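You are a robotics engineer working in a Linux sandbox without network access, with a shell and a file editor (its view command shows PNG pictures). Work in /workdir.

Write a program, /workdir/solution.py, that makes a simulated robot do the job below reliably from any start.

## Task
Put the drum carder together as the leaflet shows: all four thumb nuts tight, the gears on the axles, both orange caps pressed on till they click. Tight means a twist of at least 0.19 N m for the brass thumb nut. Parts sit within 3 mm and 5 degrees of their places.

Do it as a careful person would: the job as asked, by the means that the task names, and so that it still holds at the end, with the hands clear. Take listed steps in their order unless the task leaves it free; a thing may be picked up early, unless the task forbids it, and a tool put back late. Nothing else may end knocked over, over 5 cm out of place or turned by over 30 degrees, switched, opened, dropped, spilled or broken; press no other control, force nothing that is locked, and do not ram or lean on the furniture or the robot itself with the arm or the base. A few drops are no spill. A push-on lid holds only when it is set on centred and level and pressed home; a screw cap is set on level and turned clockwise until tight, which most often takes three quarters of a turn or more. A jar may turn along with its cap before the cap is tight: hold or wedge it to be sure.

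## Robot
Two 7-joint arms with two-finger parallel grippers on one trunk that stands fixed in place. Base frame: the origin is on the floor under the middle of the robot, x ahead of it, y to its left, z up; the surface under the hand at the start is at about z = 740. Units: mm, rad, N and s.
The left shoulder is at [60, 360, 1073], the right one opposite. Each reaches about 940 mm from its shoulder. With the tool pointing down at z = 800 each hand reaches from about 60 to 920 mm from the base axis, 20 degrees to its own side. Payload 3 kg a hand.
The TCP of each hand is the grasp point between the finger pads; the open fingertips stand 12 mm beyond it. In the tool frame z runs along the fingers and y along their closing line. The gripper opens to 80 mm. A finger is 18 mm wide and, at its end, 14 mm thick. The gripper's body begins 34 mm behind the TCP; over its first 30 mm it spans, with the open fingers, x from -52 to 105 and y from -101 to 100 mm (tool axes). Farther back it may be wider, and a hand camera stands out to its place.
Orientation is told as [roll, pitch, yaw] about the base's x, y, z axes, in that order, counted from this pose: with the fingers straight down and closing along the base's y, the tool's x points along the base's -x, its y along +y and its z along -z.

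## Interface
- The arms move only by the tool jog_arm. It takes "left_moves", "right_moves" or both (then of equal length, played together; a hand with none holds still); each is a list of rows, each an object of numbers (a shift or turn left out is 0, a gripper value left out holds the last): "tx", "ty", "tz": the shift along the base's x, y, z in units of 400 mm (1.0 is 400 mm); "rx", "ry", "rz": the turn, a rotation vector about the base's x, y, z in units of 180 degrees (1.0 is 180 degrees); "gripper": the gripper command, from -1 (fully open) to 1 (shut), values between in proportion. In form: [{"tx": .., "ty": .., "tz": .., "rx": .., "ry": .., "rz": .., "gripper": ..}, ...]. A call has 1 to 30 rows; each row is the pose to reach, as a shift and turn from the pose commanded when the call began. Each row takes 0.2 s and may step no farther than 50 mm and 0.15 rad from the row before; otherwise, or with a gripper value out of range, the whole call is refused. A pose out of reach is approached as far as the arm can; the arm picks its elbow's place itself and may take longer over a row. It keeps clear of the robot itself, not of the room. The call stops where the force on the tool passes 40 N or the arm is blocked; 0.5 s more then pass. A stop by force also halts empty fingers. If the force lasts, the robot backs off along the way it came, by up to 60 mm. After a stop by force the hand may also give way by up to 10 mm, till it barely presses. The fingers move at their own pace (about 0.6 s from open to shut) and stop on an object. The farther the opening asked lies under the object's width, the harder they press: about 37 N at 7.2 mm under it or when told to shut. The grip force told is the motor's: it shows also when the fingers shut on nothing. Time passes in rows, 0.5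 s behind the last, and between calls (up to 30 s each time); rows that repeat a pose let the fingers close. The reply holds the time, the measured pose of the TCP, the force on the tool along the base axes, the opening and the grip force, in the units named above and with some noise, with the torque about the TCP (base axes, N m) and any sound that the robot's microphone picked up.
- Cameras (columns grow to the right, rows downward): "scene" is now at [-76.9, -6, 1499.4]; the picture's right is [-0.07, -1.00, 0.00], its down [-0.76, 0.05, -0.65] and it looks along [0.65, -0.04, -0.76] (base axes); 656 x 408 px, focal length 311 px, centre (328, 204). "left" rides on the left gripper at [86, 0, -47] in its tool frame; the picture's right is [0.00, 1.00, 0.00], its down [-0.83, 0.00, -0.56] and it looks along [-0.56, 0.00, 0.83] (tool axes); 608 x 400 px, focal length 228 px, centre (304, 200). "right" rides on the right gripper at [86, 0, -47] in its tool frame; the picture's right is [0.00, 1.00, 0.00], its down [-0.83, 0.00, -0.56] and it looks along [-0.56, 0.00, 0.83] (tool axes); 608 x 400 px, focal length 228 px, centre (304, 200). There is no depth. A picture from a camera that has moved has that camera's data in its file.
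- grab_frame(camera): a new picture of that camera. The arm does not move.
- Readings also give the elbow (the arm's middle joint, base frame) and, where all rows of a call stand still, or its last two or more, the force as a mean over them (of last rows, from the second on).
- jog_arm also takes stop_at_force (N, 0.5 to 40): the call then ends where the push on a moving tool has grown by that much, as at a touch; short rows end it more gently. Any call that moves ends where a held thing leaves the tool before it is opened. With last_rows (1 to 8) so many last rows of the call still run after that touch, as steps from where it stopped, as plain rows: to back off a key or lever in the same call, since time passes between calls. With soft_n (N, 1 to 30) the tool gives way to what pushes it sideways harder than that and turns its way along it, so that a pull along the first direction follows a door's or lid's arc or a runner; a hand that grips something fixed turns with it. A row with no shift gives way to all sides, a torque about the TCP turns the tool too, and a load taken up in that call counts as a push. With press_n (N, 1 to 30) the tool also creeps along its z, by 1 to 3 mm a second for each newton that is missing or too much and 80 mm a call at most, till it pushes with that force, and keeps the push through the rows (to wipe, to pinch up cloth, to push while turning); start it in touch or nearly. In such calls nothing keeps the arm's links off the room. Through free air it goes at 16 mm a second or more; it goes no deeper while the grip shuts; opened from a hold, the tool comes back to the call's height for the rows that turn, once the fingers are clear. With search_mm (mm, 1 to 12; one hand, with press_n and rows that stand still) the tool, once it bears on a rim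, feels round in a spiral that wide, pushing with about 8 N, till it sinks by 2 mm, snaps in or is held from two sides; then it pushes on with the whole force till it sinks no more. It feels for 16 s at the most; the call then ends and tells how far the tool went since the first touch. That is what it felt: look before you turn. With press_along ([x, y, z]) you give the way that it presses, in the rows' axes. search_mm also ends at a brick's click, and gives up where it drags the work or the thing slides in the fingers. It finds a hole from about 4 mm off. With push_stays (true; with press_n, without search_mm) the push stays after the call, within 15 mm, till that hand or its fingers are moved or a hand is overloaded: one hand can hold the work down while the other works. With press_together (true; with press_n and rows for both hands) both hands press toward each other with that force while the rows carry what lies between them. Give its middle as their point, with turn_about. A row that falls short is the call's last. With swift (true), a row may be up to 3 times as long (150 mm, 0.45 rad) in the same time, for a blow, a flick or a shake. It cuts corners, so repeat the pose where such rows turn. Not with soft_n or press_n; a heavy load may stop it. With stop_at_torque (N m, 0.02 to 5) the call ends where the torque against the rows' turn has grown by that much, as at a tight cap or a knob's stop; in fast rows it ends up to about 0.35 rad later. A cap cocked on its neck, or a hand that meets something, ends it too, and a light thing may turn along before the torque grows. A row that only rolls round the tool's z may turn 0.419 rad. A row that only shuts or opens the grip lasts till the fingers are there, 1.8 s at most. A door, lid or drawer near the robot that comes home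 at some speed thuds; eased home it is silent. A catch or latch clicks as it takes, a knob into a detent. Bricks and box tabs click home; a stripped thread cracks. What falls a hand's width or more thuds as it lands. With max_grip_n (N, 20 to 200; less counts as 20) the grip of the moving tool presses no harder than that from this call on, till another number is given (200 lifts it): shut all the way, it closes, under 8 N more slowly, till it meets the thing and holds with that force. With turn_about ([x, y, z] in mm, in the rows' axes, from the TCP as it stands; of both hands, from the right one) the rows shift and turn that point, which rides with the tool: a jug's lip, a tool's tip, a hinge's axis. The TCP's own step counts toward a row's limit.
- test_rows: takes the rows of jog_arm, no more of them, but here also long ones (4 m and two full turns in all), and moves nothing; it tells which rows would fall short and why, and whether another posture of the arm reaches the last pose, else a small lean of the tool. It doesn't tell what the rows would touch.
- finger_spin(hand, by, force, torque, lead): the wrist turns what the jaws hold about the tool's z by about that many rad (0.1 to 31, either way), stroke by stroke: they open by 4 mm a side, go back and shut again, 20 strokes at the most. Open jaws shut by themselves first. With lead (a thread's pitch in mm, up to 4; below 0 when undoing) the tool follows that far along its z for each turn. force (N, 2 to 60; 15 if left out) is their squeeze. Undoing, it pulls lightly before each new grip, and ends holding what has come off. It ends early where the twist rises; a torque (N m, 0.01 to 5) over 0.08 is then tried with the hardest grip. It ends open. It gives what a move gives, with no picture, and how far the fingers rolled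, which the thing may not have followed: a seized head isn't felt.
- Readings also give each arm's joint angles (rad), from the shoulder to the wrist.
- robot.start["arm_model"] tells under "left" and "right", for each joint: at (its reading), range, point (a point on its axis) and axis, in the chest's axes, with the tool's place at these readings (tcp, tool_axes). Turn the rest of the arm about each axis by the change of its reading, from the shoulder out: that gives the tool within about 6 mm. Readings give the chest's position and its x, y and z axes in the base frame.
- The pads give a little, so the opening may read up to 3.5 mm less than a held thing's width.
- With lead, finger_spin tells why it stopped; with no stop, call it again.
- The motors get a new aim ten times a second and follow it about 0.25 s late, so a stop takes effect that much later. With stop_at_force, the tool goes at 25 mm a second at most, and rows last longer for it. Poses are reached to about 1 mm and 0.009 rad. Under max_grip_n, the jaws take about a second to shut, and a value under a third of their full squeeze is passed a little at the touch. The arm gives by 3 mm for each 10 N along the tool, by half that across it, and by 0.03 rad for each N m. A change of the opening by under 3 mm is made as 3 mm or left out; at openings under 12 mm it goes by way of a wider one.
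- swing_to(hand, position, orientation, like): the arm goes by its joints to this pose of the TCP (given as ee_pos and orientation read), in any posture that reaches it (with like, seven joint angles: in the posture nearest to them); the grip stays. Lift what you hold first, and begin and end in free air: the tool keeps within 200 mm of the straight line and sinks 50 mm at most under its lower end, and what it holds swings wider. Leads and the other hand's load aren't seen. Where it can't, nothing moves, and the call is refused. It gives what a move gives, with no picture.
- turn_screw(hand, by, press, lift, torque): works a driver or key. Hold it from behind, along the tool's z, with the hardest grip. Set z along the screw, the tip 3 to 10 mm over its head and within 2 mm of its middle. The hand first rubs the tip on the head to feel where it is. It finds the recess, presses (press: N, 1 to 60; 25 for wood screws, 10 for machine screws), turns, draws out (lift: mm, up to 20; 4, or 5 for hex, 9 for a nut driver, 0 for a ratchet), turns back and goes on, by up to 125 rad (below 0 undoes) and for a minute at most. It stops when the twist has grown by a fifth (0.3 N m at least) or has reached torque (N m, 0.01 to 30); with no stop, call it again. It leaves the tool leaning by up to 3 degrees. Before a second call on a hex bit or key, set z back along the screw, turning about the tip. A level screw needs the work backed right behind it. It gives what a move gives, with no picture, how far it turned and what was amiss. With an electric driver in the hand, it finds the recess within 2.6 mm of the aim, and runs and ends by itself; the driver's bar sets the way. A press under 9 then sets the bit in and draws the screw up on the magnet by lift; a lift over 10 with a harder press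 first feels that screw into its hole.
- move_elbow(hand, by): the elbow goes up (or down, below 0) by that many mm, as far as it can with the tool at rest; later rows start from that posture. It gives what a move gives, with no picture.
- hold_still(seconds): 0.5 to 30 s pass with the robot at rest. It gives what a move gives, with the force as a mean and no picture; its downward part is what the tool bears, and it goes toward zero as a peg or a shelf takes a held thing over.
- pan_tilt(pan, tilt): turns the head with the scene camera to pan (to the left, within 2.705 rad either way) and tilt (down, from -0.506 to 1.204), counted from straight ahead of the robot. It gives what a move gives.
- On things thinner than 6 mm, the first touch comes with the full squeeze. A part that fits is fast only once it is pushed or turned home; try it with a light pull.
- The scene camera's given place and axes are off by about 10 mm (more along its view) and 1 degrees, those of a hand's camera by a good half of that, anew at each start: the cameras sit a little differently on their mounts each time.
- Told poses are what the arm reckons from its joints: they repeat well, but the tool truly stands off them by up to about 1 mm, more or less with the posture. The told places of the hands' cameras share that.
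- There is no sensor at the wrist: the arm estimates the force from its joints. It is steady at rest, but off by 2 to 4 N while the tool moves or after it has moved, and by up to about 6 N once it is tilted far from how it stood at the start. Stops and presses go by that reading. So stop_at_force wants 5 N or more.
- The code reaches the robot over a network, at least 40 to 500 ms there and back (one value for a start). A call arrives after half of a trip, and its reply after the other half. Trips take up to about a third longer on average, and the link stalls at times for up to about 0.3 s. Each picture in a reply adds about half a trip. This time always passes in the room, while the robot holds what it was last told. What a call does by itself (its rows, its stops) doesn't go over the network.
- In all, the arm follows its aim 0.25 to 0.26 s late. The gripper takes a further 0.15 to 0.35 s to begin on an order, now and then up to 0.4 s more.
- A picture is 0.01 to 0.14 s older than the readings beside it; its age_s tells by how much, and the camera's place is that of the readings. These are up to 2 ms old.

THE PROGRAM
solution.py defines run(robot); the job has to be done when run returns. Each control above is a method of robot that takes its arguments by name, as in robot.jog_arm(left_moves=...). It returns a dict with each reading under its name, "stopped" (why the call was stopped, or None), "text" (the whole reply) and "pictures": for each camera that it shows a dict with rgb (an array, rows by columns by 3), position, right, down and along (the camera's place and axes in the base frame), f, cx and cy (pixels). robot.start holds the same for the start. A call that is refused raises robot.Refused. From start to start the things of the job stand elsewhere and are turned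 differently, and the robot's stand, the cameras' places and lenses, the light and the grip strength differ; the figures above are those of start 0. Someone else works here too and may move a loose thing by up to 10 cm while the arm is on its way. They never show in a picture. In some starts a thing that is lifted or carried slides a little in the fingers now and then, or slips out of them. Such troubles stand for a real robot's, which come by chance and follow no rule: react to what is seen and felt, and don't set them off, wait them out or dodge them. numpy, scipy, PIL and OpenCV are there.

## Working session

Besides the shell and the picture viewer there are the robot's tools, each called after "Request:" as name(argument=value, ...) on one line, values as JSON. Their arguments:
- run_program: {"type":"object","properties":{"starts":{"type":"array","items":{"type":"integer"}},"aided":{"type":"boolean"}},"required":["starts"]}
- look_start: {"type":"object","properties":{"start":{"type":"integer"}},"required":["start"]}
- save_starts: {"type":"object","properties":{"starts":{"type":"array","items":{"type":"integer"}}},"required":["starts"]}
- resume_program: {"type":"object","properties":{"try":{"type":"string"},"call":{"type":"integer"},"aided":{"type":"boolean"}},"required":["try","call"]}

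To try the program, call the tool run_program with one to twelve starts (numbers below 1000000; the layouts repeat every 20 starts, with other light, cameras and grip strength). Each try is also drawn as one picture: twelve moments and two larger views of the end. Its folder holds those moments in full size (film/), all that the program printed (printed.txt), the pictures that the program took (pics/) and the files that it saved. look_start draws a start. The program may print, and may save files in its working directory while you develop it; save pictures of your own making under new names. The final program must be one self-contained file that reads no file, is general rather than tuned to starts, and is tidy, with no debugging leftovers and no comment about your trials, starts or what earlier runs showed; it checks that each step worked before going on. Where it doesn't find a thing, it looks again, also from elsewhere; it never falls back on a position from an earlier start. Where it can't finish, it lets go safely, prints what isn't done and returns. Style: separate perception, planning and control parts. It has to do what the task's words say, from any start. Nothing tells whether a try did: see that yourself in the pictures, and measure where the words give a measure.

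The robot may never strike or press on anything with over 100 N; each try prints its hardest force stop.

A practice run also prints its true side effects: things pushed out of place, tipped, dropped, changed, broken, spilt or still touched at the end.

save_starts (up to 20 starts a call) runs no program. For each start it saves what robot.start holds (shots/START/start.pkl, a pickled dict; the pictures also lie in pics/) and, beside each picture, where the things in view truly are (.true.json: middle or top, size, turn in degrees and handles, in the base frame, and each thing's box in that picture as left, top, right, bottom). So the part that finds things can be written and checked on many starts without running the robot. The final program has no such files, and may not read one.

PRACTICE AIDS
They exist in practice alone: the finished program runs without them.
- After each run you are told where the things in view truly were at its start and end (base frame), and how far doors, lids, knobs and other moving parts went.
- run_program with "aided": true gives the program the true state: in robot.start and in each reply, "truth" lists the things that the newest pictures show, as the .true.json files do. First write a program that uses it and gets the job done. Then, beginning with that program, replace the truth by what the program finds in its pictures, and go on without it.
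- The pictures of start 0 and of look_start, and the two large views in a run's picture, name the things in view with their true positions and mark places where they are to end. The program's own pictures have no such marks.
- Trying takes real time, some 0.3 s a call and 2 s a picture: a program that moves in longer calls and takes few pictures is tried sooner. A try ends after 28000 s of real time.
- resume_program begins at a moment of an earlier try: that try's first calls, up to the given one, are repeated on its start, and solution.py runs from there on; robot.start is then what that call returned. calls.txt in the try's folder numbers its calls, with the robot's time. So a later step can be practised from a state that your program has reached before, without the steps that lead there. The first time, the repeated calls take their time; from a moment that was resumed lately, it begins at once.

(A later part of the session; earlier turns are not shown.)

```bash
cd /workdir && cat dev/src/g_planner.py
```

```text
# =====================================================================================
# Planning: which hand takes which part, how it holds it, and which way it goes
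# =====================================================================================

STEEPEST_LEAN = 62.0
LET_GO_GAP = 4.0
LEAST_ROOM = 0.9
ANOTHER_RELAY = 7.0             # the cost of a place from which a part can't go straight to its seat
BACKSTOP_OPENING, BACKSTOP_Y, BACKSTOP_PLACES = 56.0, 50.7, (-12, 0, 12)
SPIN_HEIGHT, SPIN_OPENING, SPIN_SWING = 13.0, 38.0, 69.0
SPARE_SPOTS = list(itertools.product(range(-245, 250, 35), range(-250, -90, 30)))
ELBOW_ROOM = Shape([Rod(2, 108, (45, 150))], grain=100.0)
FRAME_BUILT = Shape.joined([(kind.shape, np.array(seat)) for kind in STEPS[:STEPS.index(NUT) + 1] for seat in kind.seats])


def other(side):
    return "right" if side == "left" else "left"


def backed(T, distance):
    """The tool drawn back along its own axis."""
    return T @ shift(z=-distance)


def raised(T, height):
    return moved(T, EZ * height)


class Obstacles:
    """What a hand and its load have to keep clear of."""
    FAR = 30.0

    def __init__(self, scene, *without, racks=True, foreseen=False):
        """With foreseen, the carder counts as built up to its nuts."""
        *slabs, the_racks = scene.fixtures()
        things = scene.things(*without) + [the_racks] * racks + [(FRAME_BUILT, scene.carder)] * foreseen
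        self.cloud = np.vstack([apply(T, shape.points) for shape, T in things])
        self.slabs = [(shape, inverse(T)) for shape, T in slabs]

    def room_from_things(self, shape, T):
        local = apply(inverse(T), self.cloud)
        near = local[((local > shape.low - self.FAR) & (local < shape.high + self.FAR)).all(1)]
        return min(self.FAR, shape.distance(near).min()) if len(near) else self.FAR

    def room(self, shape, T):
        """A light touch on the board or the table does no harm, so these count 2 mm farther off."""
        *grounds, leaflet = (slab.distance(apply(back @ T, shape.points)).min() for slab, back in self.slabs)
        return min(self.room_from_things(shape, T), leaflet, min(grounds) + 2 * (min(grounds) > LEAST_ROOM))

    def room_for_hand(self, poses, width, load=None, enough=-np.inf):
        """The least room along the poses. The palm, being far from the TCP, counts a little thicker."""
        least = self.FAR
        for T in poses:
            least = min(least, self.room(finger_shape(round(width)), T), self.room(PALM, T) - 2.5,
                        self.room(load[0], T @ load[1]) if load else least)
            if least < enough:
                break
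        return least


def hands_apart(A, B):
    """Whether the wrists behind two tools keep the distance that the robot asks for."""
    return np.linalg.norm(backed(np.asarray(A), 210)[..., :3, 3] - backed(B, 210)[:3, 3], axis=-1) > 221


def route(reach, start, end, obstacles, width, load, other_tool):
    """Legs from start to end (up, across and down), as low as is safe, or None."""
    near = gap(start, end)[0] < 110 and gap(start, end)[1] < 25
    lowest, last_room = min(start[2, 3], end[2, 3]), np.clip(obstacles.room_for_hand([end], width, load) - 1, -1.5, 1)
    for height, detour in sorted(itertools.product(range(0, 330, 30), (0, 90, 180)), key=sum):
        a, b = (T if T[2, 3] >= lowest + height else reach.drawn_in(raised(T, lowest + height - T[2, 3])) for T in (start, end))
        across = reach.sweep(a, b)
        if detour:
            bulge = np.sin(np.pi * np.arange(1, len(across) + 1) / len(across))
            across = [moved(T, detour * k * unit((reach.shoulder - T[:3, 3]) * [1, 0, 0])) for T, k in zip(across, bulge)]
        across = [reach.drawn_in(T) for T in across[:-1]] + [b]
        margin = 7 if near else 16
        if (np.isfinite(reach.strain(across[:-1] + [end])).all() and hands_apart(across, other_tool).all()
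                and obstacles.room_for_hand([a] + paced(a, across, 20, 0.1), width, load, margin) >= margin
                and obstacles.room_for_hand(paced(b, [end], 15), width, load, last_room) >= last_room):
            return [[a], across, [end]]
    return None


def outlooks(reach, T, obstacles, width, load=None, heights=(35, 75, 120)):
    """Up to three poses about T, with the same orientation, that are safe to look from."""
    toward_camera, aside = (unit(T[:3, k] * [1, 1, 0]) for k in (0, 1))
    found = []
    for offsets in ([45 * aside, 30 * aside - 35 * toward_camera], [-45 * aside, -30 * aside - 35 * toward_camera],
                    [35 * toward_camera, -40 * toward_camera]):
        for height, offset in itertools.product(heights, offsets):
            place = reach.drawn_in(moved(T, offset + height * EZ))
            if np.isfinite(reach.strain(place)) and obstacles.room_for_hand([place], width, load) >= 12:
                found.append(place)
                break
    return found


def viewpoints(reach, point, obstacles):
    """Poses from which a hand's camera sees the table about a point from several sides."""
    found = []
    for turned in (-110, -55, 0, 55, 110):
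        yaw = heading(point - reach.shoulder) + turned
        for height in (170, 220, 270):
            place = reach.drawn_in(downward(np.r_[point[:2], TABLE_Z + height] - 60 * turn(EZ, yaw)[:3, 0], yaw))
            if np.isfinite(reach.strain(place)) and obstacles.room_for_hand([place], 80) >= 25:
                found.append(place)
                break
    return found


@dataclass(eq=False)
class Hold:
    """The tool's pose in a part's frame."""
    tool: np.ndarray
    width: float
    cost: float = 0.0


@functools.lru_cache(None)
def holds_of(kind, awkward=False):
    """The ways to hold a kind of part. The awkward ones use its odd pinches and the corners of the pads as well."""
    pinches = [*kind.pinches] + [(*pinch[:3], pinch[3] + 1) for pinch in kind.odd_pinches if awkward]
    contacts = [(0, 3), (0, 8.5)] + ([(-5.5, 8.5), (5.5, 8.5)] if awkward else [(0, 6)])
    holds = []
    for point, closing, width, drawback in pinches:
        square = unit(np.cross(closing, EY if abs(closing[1]) < 0.5 else EX))
        for degrees, (across, depth), y in itertools.product(range(0, 360, 10 if awkward else 5), contacts, (closing, -closing)):
            z = apply(turn(closing, degrees), square)
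            if closing is kind.axis and angle(z, -np.array(point)) > 1:
                continue
            tool = pose(point, np.column_stack([np.cross(y, z), y, z])) @ shift(-across, 0, -depth)
            points = apply(inverse(tool), kind.shape.points)
            if PALM.distance(points).min() > 2 and finger_shape(round(width + 1)).distance(points).min() > 0:
                holds.append(Hold(tool, width, drawback + (depth - 3 + 2 * abs(across)) / 15))
    return holds


@dataclass(eq=False)
class Goal:
    """Where a part is to be put: a seat in the carder, or a spot on the board."""
    frame: np.ndarray           # the carder's or the board's pose
    place: np.ndarray           # the part's pose in that frame
    entry: float                # how far from there it first meets anything
    way: tuple = UP
    seat: tuple = None
    early: float = 0.0
    backed_up: bool = False     # whether the other hand has to stand behind the carder
    cost: float = 0.0

    @property
    def outward(self):
        return self.frame[:3, :3] @ self.way

    def pose(self, out=0.0):
        """The part's pose in the base frame while it is still so far out."""
        return moved(self.frame @ self.place, out * self.outward)


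@dataclass(eq=False)
class Pick:
    part: Part
    pose: np.ndarray
    opening: float


@dataclass(eq=False)
class Put:
    goal: Goal
    short: float                # how far before the goal the fingers have to let go
    backstop: float = None      # where along the carder the other hand stands behind it


@dataclass(eq=False)
class Plan:
    side: str
    hold: Hold
    pick: Pick
    put: Put


def hold_for_pushing(hold, part, spun, goal):
    """A hold on a part that is half on. A tilted part jams unless it is pushed at the end that lags."""
    tool, place = inverse(part.pose) @ spun @ hold.tool, goal.place[:3, :3]
    lag = (place - squared(goal.place)[:3, :3]) @ tool[:3, 3] @ goal.way
    return Hold(tool, hold.width, hold.cost - lag)


def hemmed_in(T, around):
    """Whether a hand from above finds no room at a nut."""
    return not any(around.room_for_hand([downward(T[:3, 3] + 15 * EZ, yaw)], 42) > 5 for yaw in range(0, 360, 15))


def backstop_pose(carder, x, distance=0.0):
    return carder @ downward((x, BACKSTOP_Y + distance, 76), -90)


def crowding(room):
    return 1.5 * (max(0.0, 4.5 - room) / 3.5) ** 2 if room >= LEAST_ROOM else np.inf


def cheapest(own, tables, examiners, allowance=0.25, patience=2500):
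    """The row, with a column out of each table, at which the costs add up to the least.

    The tables hold lower bounds. Examining a cell tells its further cost and a result, and is done
    only for cells that promise to gain more than the allowance. Returns the row and the results."""
    tables, results = [table + allowance for table in tables], [{} for _ in tables]
    totals = own + sum(table.min(1) for table in tables)
    for spent in range(2 * patience):
        row = totals.argmin()
        if not np.isfinite(totals[row]):
            break
        cells = [(row, table[row].argmin()) for table in tables]
        unknown = [k for k, cell in enumerate(cells) if cell not in results[k]]
        if not unknown:
            return row, [known[cell] for known, cell in zip(results, cells)]
        k = unknown[0]
        extra, results[k][cells[k]] = examiners[k](*cells[k])
        tables[k][cells[k]] += extra - allowance - 20 * spent / patience
        totals[row] = own[row] + sum(table[row].min() for table in tables)
    return None, None


class Planner:
    def __init__(self, scene, reaches):
        self.scene, self.reaches, self.failures = scene, reaches, []

    def seat_goals(self, kind):
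        """The free seats for a kind of part, each way round that it fits."""
        return [Goal(self.scene.carder, T, kind.entry - kind.thread, kind.way, seat, kind.early, kind.way == FRONT,
                     min(2.0, (gap(np.eye(4), kind.nearest(way_round, np.eye(4)))[1] / 60) ** 2))
                for seat in self.scene.free_seats(kind) for way_round in [np.eye(4), *kind.turns]
                for T in kind.spun(pose(np.array(seat) + kind.thread * np.array(kind.way)) @ way_round)]

    def free_spots(self, kind, stance, spots, around, most):
        """Poses on the board, well apart, in which a part can stand in a stance. Earlier spots go first."""
        board, chosen = self.scene.board, []
        for T in (shift(*spot) @ stance for spot in spots):
            if (len(chosen) < most and all(gap(T, P)[0] > 65 for P in chosen)
                    and around.room_from_things(kind.shape, board @ T) > 18 and self.scene.on_even_ground(kind.shape, board @ T)
                    and not (kind is NUT and hemmed_in(board @ T, around))):
                chosen.append(T)
        return chosen

    def spare_goals(self, part):
        """Places where a part can be set down, to be taken anew: its racks, and free spots on the board."""
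        kind, board = part.kind, self.scene.board
        parts, around = Obstacles(self.scene, part, racks=False), Obstacles(self.scene, part, foreseen=kind is NUT)
        holds, seats = holds_of(kind)[::5], self.seat_goals(kind)
        puts = {side: self.put_efforts(side, holds, seats).min(1) for side in self.reaches}

        def cramp(spot):
            return 1 - np.clip(around.room_from_things(ELBOW_ROOM, board @ shift(*spot)) / 60, -1, 0.5)

        def remoteness(spot):
            return min(np.linalg.norm((board @ shift(*spot))[:3, 3] - reach.shoulder) for reach in self.reaches.values()) / 200

        def onward_cost(T):
            sources = [(part, P) for P in kind.spun(board @ T)[::6]]
            return min(ANOTHER_RELAY, *((self.pick_efforts(side, holds, sources).min(1) + puts[side]).min() for side in self.reaches))

        spots = sorted(SPARE_SPOTS, key=lambda spot: cramp(spot) + remoteness(spot))
        places = [(onward_cost(T), T) for T in kind.racks if parts.room_from_things(kind.shape, board @ T) > 5]
        for side in kind.stances:
            yaws = [0] if kind.axis is not None and abs(kind.axis @ side) > 0.9 else range(0, 360, 45)
            places += [(cramp(T[:2, 3]) + (onward_cost(T) if side is DOWN else ANOTHER_RELAY + 3), T) for yaw in yaws
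                       for T in self.free_spots(kind, turn(EZ, yaw) @ kind.standing(side), spots, around, 24 // len(yaws))]
        return [Goal(board, T, 10, cost=cost) for cost, place in places for T in kind.spun(place)[::2]
                if part.pose is None or not kind.alike(board @ place, part.pose)]

    def effort(self, side, tools, offsets):
        """What it costs an arm to stand at each of the poses and to move off by the offsets."""
        lean, cant = np.degrees(np.arccos(np.clip([-tools[..., 2, 2], tools[..., 2, 1]], -1, 1)))
        cost = np.where(lean < STEEPEST_LEAN, (lean / 45) ** 2 + np.abs(cant - 90) / 15, np.inf)
        off, fair = tools.copy(), np.isfinite(cost)
        off[..., :3, 3] += offsets
        cost[fair] += sum(self.reaches[side].strain(T[fair]) for T in (tools, off)) / 2
        for failed_side, failed in self.failures:
            if failed_side == side:
                cost += 1.0 * (np.abs((tools - failed) * [1, 1, 1, 0.02]).max((-1, -2)) < 0.4)
        return cost

    def pick_efforts(self, side, holds, sources):
        tools = np.array([T for _, T in sources]) @ np.array([hold.tool for hold in holds])[:, None]
        half_span = np.array([hold.width for hold in holds])[:, None] / 2 + 18
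        tip = tools[..., 2, 3] + 12 * tools[..., 2, 2] - 9 * np.abs(tools[..., 2, 0]) - half_span * np.abs(tools[..., 2, 1])
        ground = np.array([self.scene.ground_under(part.kind.shape, T) for part, T in sources])
        return np.where(tip > ground + LEAST_ROOM, self.effort(side, tools, 60 * EZ), np.inf)

    def backstops(self, side):
        """The places at which the other hand can stand behind the carder, with its poses there."""
        poses = {x: backstop_pose(self.scene.carder, x) for x in BACKSTOP_PLACES}
        return {x: T for x, T in poses.items() if np.isfinite(self.reaches[other(side)].strain([T, raised(T, 50)])).all()}

    def put_efforts(self, side, holds, goals):
        tools = np.array([hold.tool for hold in holds])[:, None]
        cost = self.effort(side, np.array([goal.pose() for goal in goals]) @ tools,
                           np.array([goal.outward * (goal.entry + 10) for goal in goals]))
        if goals[0].backed_up:
            nearest = np.array([goal.pose(goal.early / 2) for goal in goals]) @ tools
            cost[~np.any([hands_apart(nearest, T) for T in self.backstops(side).values()] + [cost < 0], 0)] = np.inf
        return cost + [goal.cost for goal in goals]

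    def examine_pick(self, part, part_pose, hold, lifted):
        tool, options = part_pose @ hold.tool, []
        for finger_gap, drawback in ((8, 0.0), (4.5, 0.5)):
            opening = min(80.0, hold.width + 2 * finger_gap)
            room = self.obstacles().room_for_hand([backed(tool, d) for d in (0, 10, 25, 50)], opening, enough=LEAST_ROOM)
            options.append((drawback + crowding(room), opening))
            if room > 4.5:
                break
        cost, opening = min(options)
        if lifted and np.isfinite(cost):
            cost += 0 if self.obstacles(part).room_for_hand([raised(tool, d) for d in (12, 30, 60)], hold.width) > LEAST_ROOM else np.inf
        return cost, Pick(part, part_pose, opening)

    def examine_put(self, side, part, goal, hold):
        around = self.obstacles(part, foreseen=part.kind is NUT and goal.seat is None)
        places = sorted(self.backstops(side).items(), key=lambda item: abs(item[0] - goal.place[0, 3])) if goal.backed_up else []
        for short in np.arange(0, goal.early + 1, 2.0):
            tool = goal.pose(short) @ hold.tool
            backstop = next((x for x, T in places if hands_apart(tool, T)), None)
            if backstop is not None or not goal.backed_up:
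                room = around.room_for_hand([backed(tool, d) for d in (0, 10, 25, 50)], hold.width + 2 * LET_GO_GAP, enough=LEAST_ROOM)
                if room >= (LEAST_ROOM if short + 2 > goal.early else 2.0):
                    way_in = [goal.pose(d) @ hold.tool for d in np.linspace(short, goal.entry + 12, 6)]
                    way_down = [raised(way_in[-1], d) for d in (0, 15, 30, 50, 75)]
                    load = (part.kind.shape, inverse(hold.tool)) if goal.seat and goal.entry == part.kind.entry else None
                    room = min(room, around.room_for_hand(way_in, hold.width, enough=LEAST_ROOM),
                               around.room_for_hand(way_down, hold.width, load, enough=LEAST_ROOM))
                    return short / 15 + crowding(room), Put(goal, short, backstop)
        return np.inf, None

    def transfer(self, parts, goals, lifted=True, awkward=False):
        """The cheapest plan that takes one of the parts to one of the goals, or None."""
        if not parts or not goals:
            return None
        self.obstacles = functools.lru_cache(None)(functools.partial(Obstacles, self.scene))
        kind, holds = parts[0].kind, holds_of(parts[0].kind, awkward)
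        sources = [(part, T) for part in parts for T in (kind.spun(part.pose) if lifted else [part.pose])]
        if not lifted:
            holds = [hold_for_pushing(hold, parts[0], T, goals[0]) for hold in holds for T in kind.spun(parts[0].pose)]
        rows, picks, puts = [], [], []
        for side in self.reaches:
            efforts = self.pick_efforts(side, holds, sources)
            fair = np.flatnonzero(np.isfinite(efforts.min(1)))
            if len(fair):
                rows += [(side, holds[k]) for k in fair]
                picks.append(efforts[fair])
                puts.append(self.put_efforts(side, [holds[k] for k in fair], goals))
        if not rows:
            return None
        row, found = cheapest(np.array([hold.cost for _, hold in rows]), [np.vstack(picks), np.vstack(puts)],
                              [lambda row, k: self.examine_pick(*sources[k], rows[row][1], lifted),
                               lambda row, k: self.examine_put(rows[row][0], parts[0], goals[k], rows[row][1])])
        return found and Plan(*rows[row], *found)

    def homing(self, part, seat, out):
        """A plan that takes a part that is already half on and pushes it the rest of the way, or None."""
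        kind = part.kind
        place = pose(np.array(seat) + kind.thread * np.array(kind.way), (inverse(self.scene.carder) @ part.pose)[:3, :3])
        goals = [Goal(self.scene.carder, place, out - kind.thread - 12, kind.way, seat, backed_up=kind is CAP)]
        return (self.transfer([part], goals, lifted=False, awkward=kind is RAIL)
                or self.transfer([part], goals, lifted=False, awkward=True))

    def leads_on(self, part, goal):
        """Whether a part could be taken from a spare goal straight to a seat."""
        now, part.pose = part.pose, goal.pose()
        plan = self.transfer([part], self.seat_goals(part.kind))
        part.pose = now
        return plan is not None

    def relay(self, part):
        """A plan that sets a part down where it is easier to take, or None, and whether it leads on."""
        goals, awkward = self.spare_goals(part), False
        for _ in range(4):
            plan = None if awkward else self.transfer([part], goals)
            if plan is None:
                plan, awkward = self.transfer([part], goals, awkward=True), True
            if plan is None or plan.put.goal.cost >= ANOTHER_RELAY:
                break
            if self.leads_on(part, plan.put.goal):
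                return plan, True
            for goal in goals:
                if part.kind.alike(goal.place, plan.put.goal.place):
                    goal.cost = ANOTHER_RELAY + 1
        return plan, False

    def next_move(self, parts):
        """The best plan for one of the parts of a kind: to a seat if it can, else to a better place. Or None."""
        kind = parts[0].kind
        level = [part for part in parts if kind.racks or angle(part.pose[:3, 2], EZ) < 6]
        plan, last_resort = self.transfer(level, self.seat_goals(kind)), None
        for part in parts:
            if plan is None:
                relay, leads_on = self.relay(part)
                plan, last_resort = relay if leads_on else None, last_resort or relay
        return plan or self.transfer(level, self.seat_goals(kind), awkward=True) or last_resort

    def placing(self, side, part, hold, goals):
        """The cheapest way to put a part that is already held on one of the goals, or None."""
        if not goals:
            return None
        self.obstacles = functools.lru_cache(None)(functools.partial(Obstacles, self.scene))
        _, found = cheapest(np.zeros(1), [self.put_efforts(side, [hold], goals)],
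                            [lambda _, k: self.examine_put(side, part, goals[k], hold)])
        return found and found[0]

    def spinning(self, seat):
        """The hand and the pose with which to screw down the nut at a seat, or None."""
        around = Obstacles(self.scene, *[part for part in self.scene.loose(NUT) if self.scene.half_on(part)])
        options, swings = [], np.linspace(-1, 1, 7) * (SPIN_SWING + 6)
        for side, yaw in itertools.product(self.reaches, range(0, 360, 15)):
            stroke = np.array([self.scene.carder @ downward(seat + SPIN_HEIGHT * EZ, yaw + more) for more in swings])
            cost = self.effort(side, stroke, 50 * EZ).mean()
            if np.isfinite(cost) and np.abs(np.diff(self.reaches[side].posture(stroke)[2])).max() < 1:
                options.append((cost + crowding(around.room_for_hand(stroke, SPIN_OPENING - 5)), side, stroke[3]))
        cost, side, tool = min(options, key=lambda option: option[0], default=(np.inf, None, None))
        return (side, tool) if np.isfinite(cost) else None
```

```bash
cd /workdir && cat dev/src/i_skills.py
```

```text
# =====================================================================================
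# Control: the skills that the job is made of
# =====================================================================================

# Where the left hand looks from at first: x, y, yaw and pitch. The right hand does the mirror image.
SURVEY = [(380, 380, -10, 20), (520, 300, -60, 15), (600, 160, -130, 10), (500, 60, -175, 0),
          (470, -60, -90, 10), (380, 60, -15, 0), (480, 120, 50, 20), (470, 220, -20, 35)]
MIRROR = {"left": 1, "right": -1}
HIGH = 990.0                    # a height at which the hands are clear of everything on the table
STAND_OFF = 45.0
TOUCH_N, HARDEST_PUSH_N, FULL_SQUEEZE_N = 6.0, 35.0, 200

Stroke = collections.namedtuple("Stroke", "degrees pace squeeze torque")
RUN_DOWN, PULL_TIGHT = Stroke(2 * SPIN_SWING, 0.3, 20, 0.2), Stroke(40, 0.03, FULL_SQUEEZE_N, 0.35)
THREAD_PITCH = 1.0


class Skills:
    def __init__(self, link, scene):
        self.link, self.scene = link, scene
        self.arms = {side: Arm(link, side) for side in MIRROR}

    # ---- getting about

    def fly(self, arm, end, width=None):
        """Goes to a high pose by a high way, by the joints if the straight way fails."""
        if arm.aim[2, 3] < HIGH - 20:
            arm.move(arm.reach.drawn_in(raised(arm.aim, HIGH - arm.aim[2, 3])))
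        arm.move(*[arm.reach.drawn_in(T) for T in arm.reach.sweep(arm.aim, end)], width=width)
        if not arm.is_at(end) or arm.askew:
            arm.swing(end)

    def travel(self, arm, end, width=None):
        """Goes to a pose in free air, keeping as low as the things on the way allow."""
        around, span = Obstacles(self.scene), max(arm.width, width or 0)
        legs = route(arm.reach, arm.aim, end, around, span, arm.burden, self.arms[other(arm.side)].tool)
        if legs is None:
            raise Setback(f"the {arm.side} hand has no safe way")
        up, across, down = legs
        if gap(arm.aim, up[0])[0] > 1:
            arm.go(*up)
        if not arm.move(*across, width=width) and not arm.is_at(across[-1]):
            arm.aim = arm.tool
            self.fly(arm, arm.reach.drawn_in(raised(end, max(0, HIGH - end[2, 3]))))
            arm.go(*across[-1:])
        if not arm.is_at(across[-1]):
            raise Setback(f"the {arm.side} hand was stopped on its way")
        if gap(arm.aim, end)[0] > 1:
            tight = around.room_for_hand(paced(arm.aim, down, 15), span, arm.burden) < 6
            arm.go(*down, **(dict(step=5, stop_at_force=12) if tight else dict(step=30)))

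    def park(self, arm):
        place = downward((360, 395 * MIRROR[arm.side], 1120))
        if not arm.is_at(place) or arm.askew:
            self.fly(arm, place, width=None if arm.load else 80)

    def take_over(self, side):
        """The arm of that side, with the other one out of its way."""
        self.park(self.arms[other(side)])
        if self.arms[side].askew:
            self.park(self.arms[side])
        return self.arms[side]

    def withdraw(self, arm):
        arm.move(backed(arm.aim, 12), step=6, rest=0)
        arm.move(arm.reach.drawn_in(backed(arm.aim, STAND_OFF - 12)), step=20)

    # ---- looking

    def survey(self, side, offset=(0, 0, 0)):
        arm, sign, views = self.take_over(side), MIRROR[side], []
        for x, y, yaw, pitch in SURVEY:
            self.fly(arm, arm.reach.drawn_in(moved(downward((x, sign * y, HIGH), sign * yaw, pitch), offset)), width=80)
            views.append(arm.look())
        return views

    def look_from(self, arm, poses, width=None):
        views = []
        for T in poses:
            self.travel(arm, T, width)
            views.append(arm.look())
        return views

    def look_about(self, arm, T, width=None, heights=(55, 90, 130)):
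        """Pictures from two sides of a pose, the nearer side first."""
        poses = outlooks(arm.reach, T, Obstacles(self.scene), width or arm.width, arm.burden, heights)[:2]
        return self.look_from(arm, sorted(poses, key=lambda P: gap(P, arm.aim)[0]), width)

    def look_over(self, point):
        """Pictures of the table about a point, taken by the nearer hand."""
        arm = self.take_over(min(MIRROR, key=lambda side: np.linalg.norm(self.arms[side].reach.shoulder - point)))
        return self.look_from(arm, viewpoints(arm.reach, point, Obstacles(self.scene)), 80)

    def find_carder(self, views):
        """Measures the carder from the pictures. Returns whether it stands about where it stood."""
        before = self.scene.carder
        if not self.scene.follow_carder(views):
            raise Setback("the carder is not made out")
        distance, degrees = gap(before, self.scene.carder)
        return distance < 6 and degrees < 3

    # ---- taking a part

    def close_in(self, arm, *poses):
        """Moves in under a light touch. One that comes at the very end is only backed off from."""
        if arm.move(*poses, step=5, stop_at_force=10):
            if not arm.is_at(poses[-1], 4):
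                raise Setback("the hand met something")
            arm.move(backed(arm.aim, 1.5))
        elif not arm.is_at(poses[-1], 2.5):
            arm.go(poses[-1], step=5, stop_at_force=10)

    def take(self, arm, pick, hold):
        part = pick.part
        grasp = inverse(part.pose) @ pick.pose @ hold.tool
        views = self.look_about(arm, part.pose @ grasp, pick.opening)
        for last_look in (False, True):
            before = part.pose
            if last_look:
                views += self.look_from(arm, [backed(part.pose @ grasp, STAND_OFF)], pick.opening)
            if views and not (self.scene.follow(part, views) and part.kind.alike(before, part.pose, 6, 8)):
                raise Setback(f"the {part.kind.name} is not where it was")
        tool = part.pose @ grasp
        try:
            self.close_in(arm, backed(tool, STAND_OFF - 12), tool)
            arm.grip(0)
            self.check_grip(arm, part, hold, inverse(grasp))
        except Setback:
            arm.grip(pick.opening)
            self.withdraw(arm)
            raise

    def check_grip(self, arm, part, hold, planned):
        """Makes the part the arm's load if the opening and the camera agree that it is in the fingers."""
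        if not -7 < arm.width - hold.width < 2.5:
            raise Setback(f"the fingers missed the {part.kind.name}")
        in_hand = twisted(planned, twist_between(planned, inverse(arm.tool) @ part.pose) * [1, 0, 1, 0, 1, 0])
        arm.load, part.pose = Load(part, in_hand, hold.width, arm.look()), None

    def lift(self, arm):
        arm.go(raised(arm.aim, 20), step=7, rest=0)
        arm.go(arm.reach.drawn_in(raised(arm.aim, 40)), step=20)

    def check_load(self, arm, views):
        """Follows a part that slides in the fingers. Returns whether it lies about as it lay."""
        load, before = arm.load, arm.load.pose
        slide = slide_in_hand(load.part.kind, load.pose, load.picture, views)
        if slide is not None:
            load.pose, load.picture = slide @ load.pose, views[-1]
        distance, degrees = gap(before, load.pose)
        return distance < 4 and degrees < 5

    # ---- putting a part on

    def size_up(self, arm, put):
        """Brings the load before its goal and measures both. Returns whether the plan still stands."""
        goal, load = put.goal, arm.load

        def hover():
            return goal.pose(goal.entry + 12) @ inverse(load.pose)

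        lowest = apply(goal.pose(goal.entry + 12), load.part.kind.shape.points)[:, 2].min()
        clear = raised(hover(), max(0.0, self.scene.carder[2, 3] + STUD_TOP + 12 - lowest) if goal.seat else 20)
        views = self.look_about(arm, clear, heights=(15, 45, 80))
        for last_look in (False, True):
            if last_look:
                views += self.look_from(arm, [hover()])
            if views:
                steady = self.check_load(arm, views[-1:] if last_look else views)
                for view in views:
                    view.carried = [(load.part.kind.shape, view.tool @ load.pose)]
                if goal.seat:
                    steady &= self.find_carder(views)
                    goal.frame = self.scene.carder
                if not steady:
                    return False
        if goal.way == FRONT:
            goal.frame = goal.frame @ shift(x=self.scene.axle_shift(goal.seat, views))
        return True

    def still_out(self, arm, goal):
        """How far the load has yet to go."""
        return ((arm.tool @ arm.load.pose)[:3, 3] - goal.pose()[:3, 3]) @ goal.outward

    def line_up(self, arm, goal):
        """Creeps up to where the load meets the carder, making up for the arm's errors on the way."""
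        arm.go(goal.pose(goal.entry + 8) @ inverse(arm.load.pose), step=4)
        for before, out in ((8, 5), (5, 2)):
            error = goal.pose(goal.entry + before)[:3, 3] - (arm.tool @ arm.load.pose)[:3, 3]
            arm.move(moved(arm.aim, 0.6 * error - (before - out) * goal.outward), step=2, rest=0)

    def slide_in(self, arm, put):
        """Slides the load in under a light touch, and feels for the way where it catches. Returns whether it is in."""
        goal, light, start = put.goal, put.goal.way == FRONT, arm.tool
        for _ in range(4):
            to_go = self.still_out(arm, goal) - (put.short or -3)
            arm.move(moved(arm.aim, -to_go * goal.outward), step=3, stop_at_force=TOUCH_N)
            if self.still_out(arm, goal) > put.short + 3.5:
                arm.feel_in(-goal.outward, 5 if light else 10)
            if self.still_out(arm, goal) < put.short + 3.5:
                return True
            if gap(start, arm.tool)[1] > 2.5:
                break
        return False

    def snap_on(self, arm, goal):
        """Pushes a cap on in small steps till it clicks."""
        clicks, unloaded = self.link.clicks, arm.force

        def push():
            return (arm.force - unloaded) @ goal.outward

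        arm.move(moved(arm.aim, -(self.still_out(arm, goal) + 2) * goal.outward), step=2, stop_at_force=TOUCH_N)
        if self.still_out(arm, goal) > CAP.entry - 4:
            arm.feel_in(-goal.outward, 5)
        while self.link.clicks == clicks and abs(push()) < HARDEST_PUSH_N and self.still_out(arm, goal) > -14:
            if arm.move(moved(arm.aim, -2 * goal.outward)):
                break
        arm.move(moved(arm.aim, 0.25 * abs(push()) * goal.outward))
        if self.link.clicks == clicks:
            raise Setback("the cap did not click")

    def let_go(self, arm):
        load, arm.load = arm.load, None
        load.part.pose = arm.tool @ load.pose
        arm.grip(load.width + 2 * LET_GO_GAP)
        self.withdraw(arm)

    @contextlib.contextmanager
    def backstop(self, arm, x):
        """Stands a hand's fingers behind the rear rail for as long as the other one pushes."""
        if x is None:
            yield
            return
        measured = self.scene.carder
        try:
            above = [arm.reach.drawn_in(raised(backstop_pose(measured, x, 25), 65)), raised(backstop_pose(measured, x, 7), 50)]
            if not self.find_carder(self.look_from(arm, above, BACKSTOP_OPENING)):
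                raise Setback("the carder was moved")
            arm.go(backstop_pose(self.scene.carder, x, 7), step=5, stop_at_force=10)
            arm.go(backstop_pose(self.scene.carder, x), step=2)
            yield
        finally:
            arm.move(moved(arm.aim, 7 * measured[:3, 1]), step=4, rest=0)
            arm.move(arm.reach.drawn_in(raised(arm.aim, 70)), step=20)
            self.park(arm)

    def draw_off(self, arm, seat):
        """Draws the load off its studs or its axle."""
        kind = arm.load.part.kind
        goal = Goal(self.scene.carder, shift(*seat), kind.entry, kind.way)
        arm.move(moved(arm.aim, (kind.entry + 12 - self.still_out(arm, goal)) * goal.outward), step=5)

    def put_on(self, arm, put, half_on):
        """Puts the load on its goal and lets go. One that sticks is left for a new hold if it is well on, else drawn off."""
        goal, kind = put.goal, arm.load.part.kind
        with self.backstop(self.arms[other(arm.side)], put.backstop):
            try:
                if not half_on:
                    self.line_up(arm, goal)
                if kind is CAP and goal.seat:
                    self.snap_on(arm, goal)
                elif not self.slide_in(arm, put) and (half_on or self.still_out(arm, goal) > goal.entry - 15):
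                    raise Setback(f"the {kind.name} does not go on")
            except Setback:
                if arm.load and goal.seat:
                    self.draw_off(arm, goal.seat)
                elif arm.load:
                    self.lift(arm)
                raise
            self.let_go(arm)

    def inspect(self, arm, part, goal):
        """Looks where a part has come to rest after it was let go."""
        released, part.last_seen = part.pose, part.pose[:3, 3]
        views = [arm.look()] + self.look_about(arm, arm.aim, heights=(15, 45, 80))
        if goal.seat is None:
            part.pose = goal.pose()
            self.scene.follow(part, views)
            return
        self.find_carder(views)
        released = self.scene.carder @ inverse(goal.frame) @ released
        goal.frame = self.scene.carder
        found, rating = self.scene.trace(part, [goal.pose(), released], views)
        if rating < CERTAIN:
            found, rating = self.scene.trace(part, [found] + [goal.pose(out) for out in np.arange(6, goal.entry, 6)], views)
        part.pose = found if rating > SURE else None

    # ---- tightening a nut

    def tighten(self, arm, part, seat, tool):
        """Screws a nut down its stud. tool is where the hand stands when the nut is down."""
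        local = inverse(self.scene.carder) @ tool
        views = self.look_about(arm, tool, SPIN_OPENING) + self.look_from(arm, [raised(tool, STAND_OFF)], SPIN_OPENING)
        if not self.find_carder(views):
            raise Setback("the carder was moved")
        tool, out = self.scene.carder @ local, self.scene.half_on(part)[1]
        try:
            self.close_in(arm, raised(tool, STAND_OFF - 10), raised(tool, max(0.0, out - 1)))
            self.turn_till_tight(arm, tool, max(0.0, out - 1))
        finally:
            arm.move(arm.aim, width=SPIN_OPENING, max_grip_n=FULL_SQUEEZE_N)
            self.withdraw(arm)

    def turn_till_tight(self, arm, tool, height):
        """Runs a nut down with quick, light strokes. It is tight when two slow, firm ones are stopped, too."""
        stops = 0
        for count in range(1, 50):
            stroke = PULL_TIGHT if stops or count % 24 == 0 else RUN_DOWN
            lower = max(0.0, height - THREAD_PITCH * stroke.degrees / 360)
            arm.regrip(raised(tool, height) @ turn(EZ, -stroke.degrees / 2), SPIN_OPENING - 5, stroke.squeeze)
            if not 21 < arm.width < 27.5:
                raise Setback("the fingers missed the nut")
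            if arm.twist(raised(tool, lower) @ turn(EZ, stroke.degrees / 2), stroke.pace, stroke.torque):
                stops += 1
            else:
                stops, height = 0, lower
            if stops == 3:
                return
        raise Setback("the nut does not come tight")
```

```bash
cd /workdir && cat dev/src/j_job.py
```

```text
# =====================================================================================
# The job, in the leaflet's order
# =====================================================================================

SEATED_MM = 2.5


class Job:
    def __init__(self, robot):
        self.scene = Scene()
        self.skills = Skills(Link(robot), self.scene)
        self.planner = Planner(self.scene, {side: arm.reach for side, arm in self.skills.arms.items()})
        self.searches = 0

    def get_bearings(self):
        """Calibrates both cameras and finds the kit, looking from new places till that has worked."""
        views, calibrated = {side: [] for side in MIRROR}, set()
        for offset in ((0, 0, 0), (60, 0, 30), (-20, 50, 60)):
            for side in ("right", "left"):
                views[side] += self.skills.survey(side, offset)
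                if side not in calibrated and calibrate(self.skills.arms[side].camera, views[side]):
                    calibrated.add(side)
            both = views["left"] + views["right"]
            if len(calibrated) == 2 and (self.scene.board is not None or self.scene.find_board(both)):
                self.scene.take_stock(both)
                if self.scene.carder is not None:
                    return
        raise Setback("the kit is not made out")

    def find_again(self, part):
        """Looks for a lost part about the place where it was last, then all over the table."""
        if part.last_seen is not None:
            views = self.skills.look_over(part.last_seen)
            if views and self.scene.search([part], views, part.last_seen[:2] + np.array([[-200], [200]]), thorough=True):
                return
        self.searches += 1
        offset = (40 * (self.searches % 3 - 1), 30 * (-1) ** self.searches, 0)
        views = self.skills.survey("right", offset) + self.skills.survey("left", offset)
        self.scene.follow_carder(views)
        if not self.scene.search([part], views, thorough=True):
            raise Setback(f"a {part.kind.name} is not found")

    def deliver(self, arm, put, half_on=False):
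        """Gets the load on to a seat or, failing that, down on the board. Returns the goal that it came to."""
        part = arm.load.part
        for attempt in range(7):
            try:
                if put and (half_on or self.skills.size_up(arm, put)):
                    self.skills.put_on(arm, put, half_on)
                    return put.goal
            except Setback:
                if arm.load is None:
                    raise
                self.planner.failures.append((arm.side, put.goal.pose() @ arm.load.hold.tool))
            seats = self.planner.seat_goals(part.kind) if put and put.goal.seat and attempt < 3 else []
            half_on, put = False, (self.planner.placing(arm.side, part, arm.load.hold, seats)
                                   or self.planner.placing(arm.side, part, arm.load.hold, self.planner.spare_goals(part)))
        raise Setback(f"the {part.kind.name} can't be put down")

    def carry_out(self, plan, lifted=True):
        arm, part = self.skills.take_over(plan.side), plan.pick.part
        half_on = self.scene.half_on(part)
        try:
            self.skills.take(arm, plan.pick, plan.hold)
        except Setback:
            if part.pose is not None and part.kind.alike(part.pose, plan.pick.pose):
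                self.planner.failures.append((plan.side, plan.pick.pose @ plan.hold.tool))
            raise
        if lifted:
            if half_on:
                self.skills.draw_off(arm, half_on[0])
            self.skills.lift(arm)
        goal = self.deliver(arm, plan.put, half_on=not lifted)
        self.skills.inspect(arm, part, goal)
        if not part.kind.thread:
            self.note_if_seated(part)

    def make_room_for(self, nut):
        """Moves a nut away from the carder while a hand still gets at it."""
        plan, _ = self.planner.relay(nut)
        if plan:
            self.carry_out(plan)

    def note_if_seated(self, part):
        seat, out = self.scene.half_on(part) or (None, np.inf)
        if out < SEATED_MM:
            self.scene.mount(part, seat)

    def screw_down(self, part, seat):
        found = self.planner.spinning(seat)
        if found is None:
            raise Setback("no hand can turn the nut")
        side, tool = found
        arm = self.skills.take_over(side)
        try:
            self.skills.tighten(arm, part, seat, tool)
        except Setback:
            self.planner.failures.append(found)
            raise
        part.pose = self.scene.carder @ shift(*seat)
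        self.skills.inspect(arm, part, Goal(self.scene.carder, shift(*seat), NUT.entry, seat=seat))
        self.note_if_seated(part)

    def advance(self, kind):
        """Does the next thing that the parts of a kind need."""
        for part in self.scene.loose(kind):
            if part.pose is None:
                return self.find_again(part)
        for part in self.scene.loose(kind):
            seat, out = self.scene.half_on(part) or (None, None)
            if seat and kind.thread and out < kind.thread + 3.5:
                return self.screw_down(part, seat)
            if seat and out < SEATED_MM and kind is not CAP:
                return self.scene.mount(part, seat)
            plan = seat and self.planner.homing(part, seat, out)
            if plan:
                return self.carry_out(plan, lifted=False)
        plan = self.planner.next_move(self.scene.loose(kind))
        if plan:
            return self.carry_out(plan)
        for part in self.scene.loose(kind):
            part.pose, part.last_seen = None, part.pose[:3, 3]
        raise Setback(f"no way is found to take the {kind.name}")

    def persist(self, step, wanting, tries):
        """Repeats a step while something is wanting. Returns the last setback, if there was one."""
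        trouble = None
        for _ in range(tries):
            try:
                if wanting():
                    step()
            except Setback as setback:
                trouble = setback
                if any(arm.load for arm in self.skills.arms.values()):
                    raise
        return trouble

    def assemble(self):
        self.get_bearings()
        for nut in self.scene.loose(NUT):
            self.persist(lambda: self.make_room_for(nut),
                         lambda: nut.pose is not None and hemmed_in(nut.pose, Obstacles(self.scene, foreseen=True)), 2)
        for kind in STEPS:
            trouble = self.persist(lambda: self.advance(kind), lambda: self.scene.loose(kind), 8 + 4 * len(kind.seats))
            if self.scene.loose(kind):
                raise trouble or Setback(f"the {kind.name} does not stay in its seat")

    def clear_hands(self):
        """Sets down what a hand still holds, right where it is, and parks both."""
        for arm in self.skills.arms.values():
            with contextlib.suppress(Setback):
                if arm.load:
                    arm.move(raised(arm.aim, TABLE_Z - arm.aim[2, 3]), step=5, stop_at_force=TOUCH_N)
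                    self.skills.let_go(arm)
            with contextlib.suppress(Setback):
                self.skills.park(arm)


def run(robot):
    job = Job(robot)
    try:
        job.assemble()
    except Setback as setback:
        print(f"Stopped: {setback}.")
    finally:
        job.clear_hands()
    missing = [part.kind.name for part in job.scene.parts if not part.seat]
    print("Not on the carder: " + ", ".join(missing) + "." if missing else "The drum carder is put together.")
```

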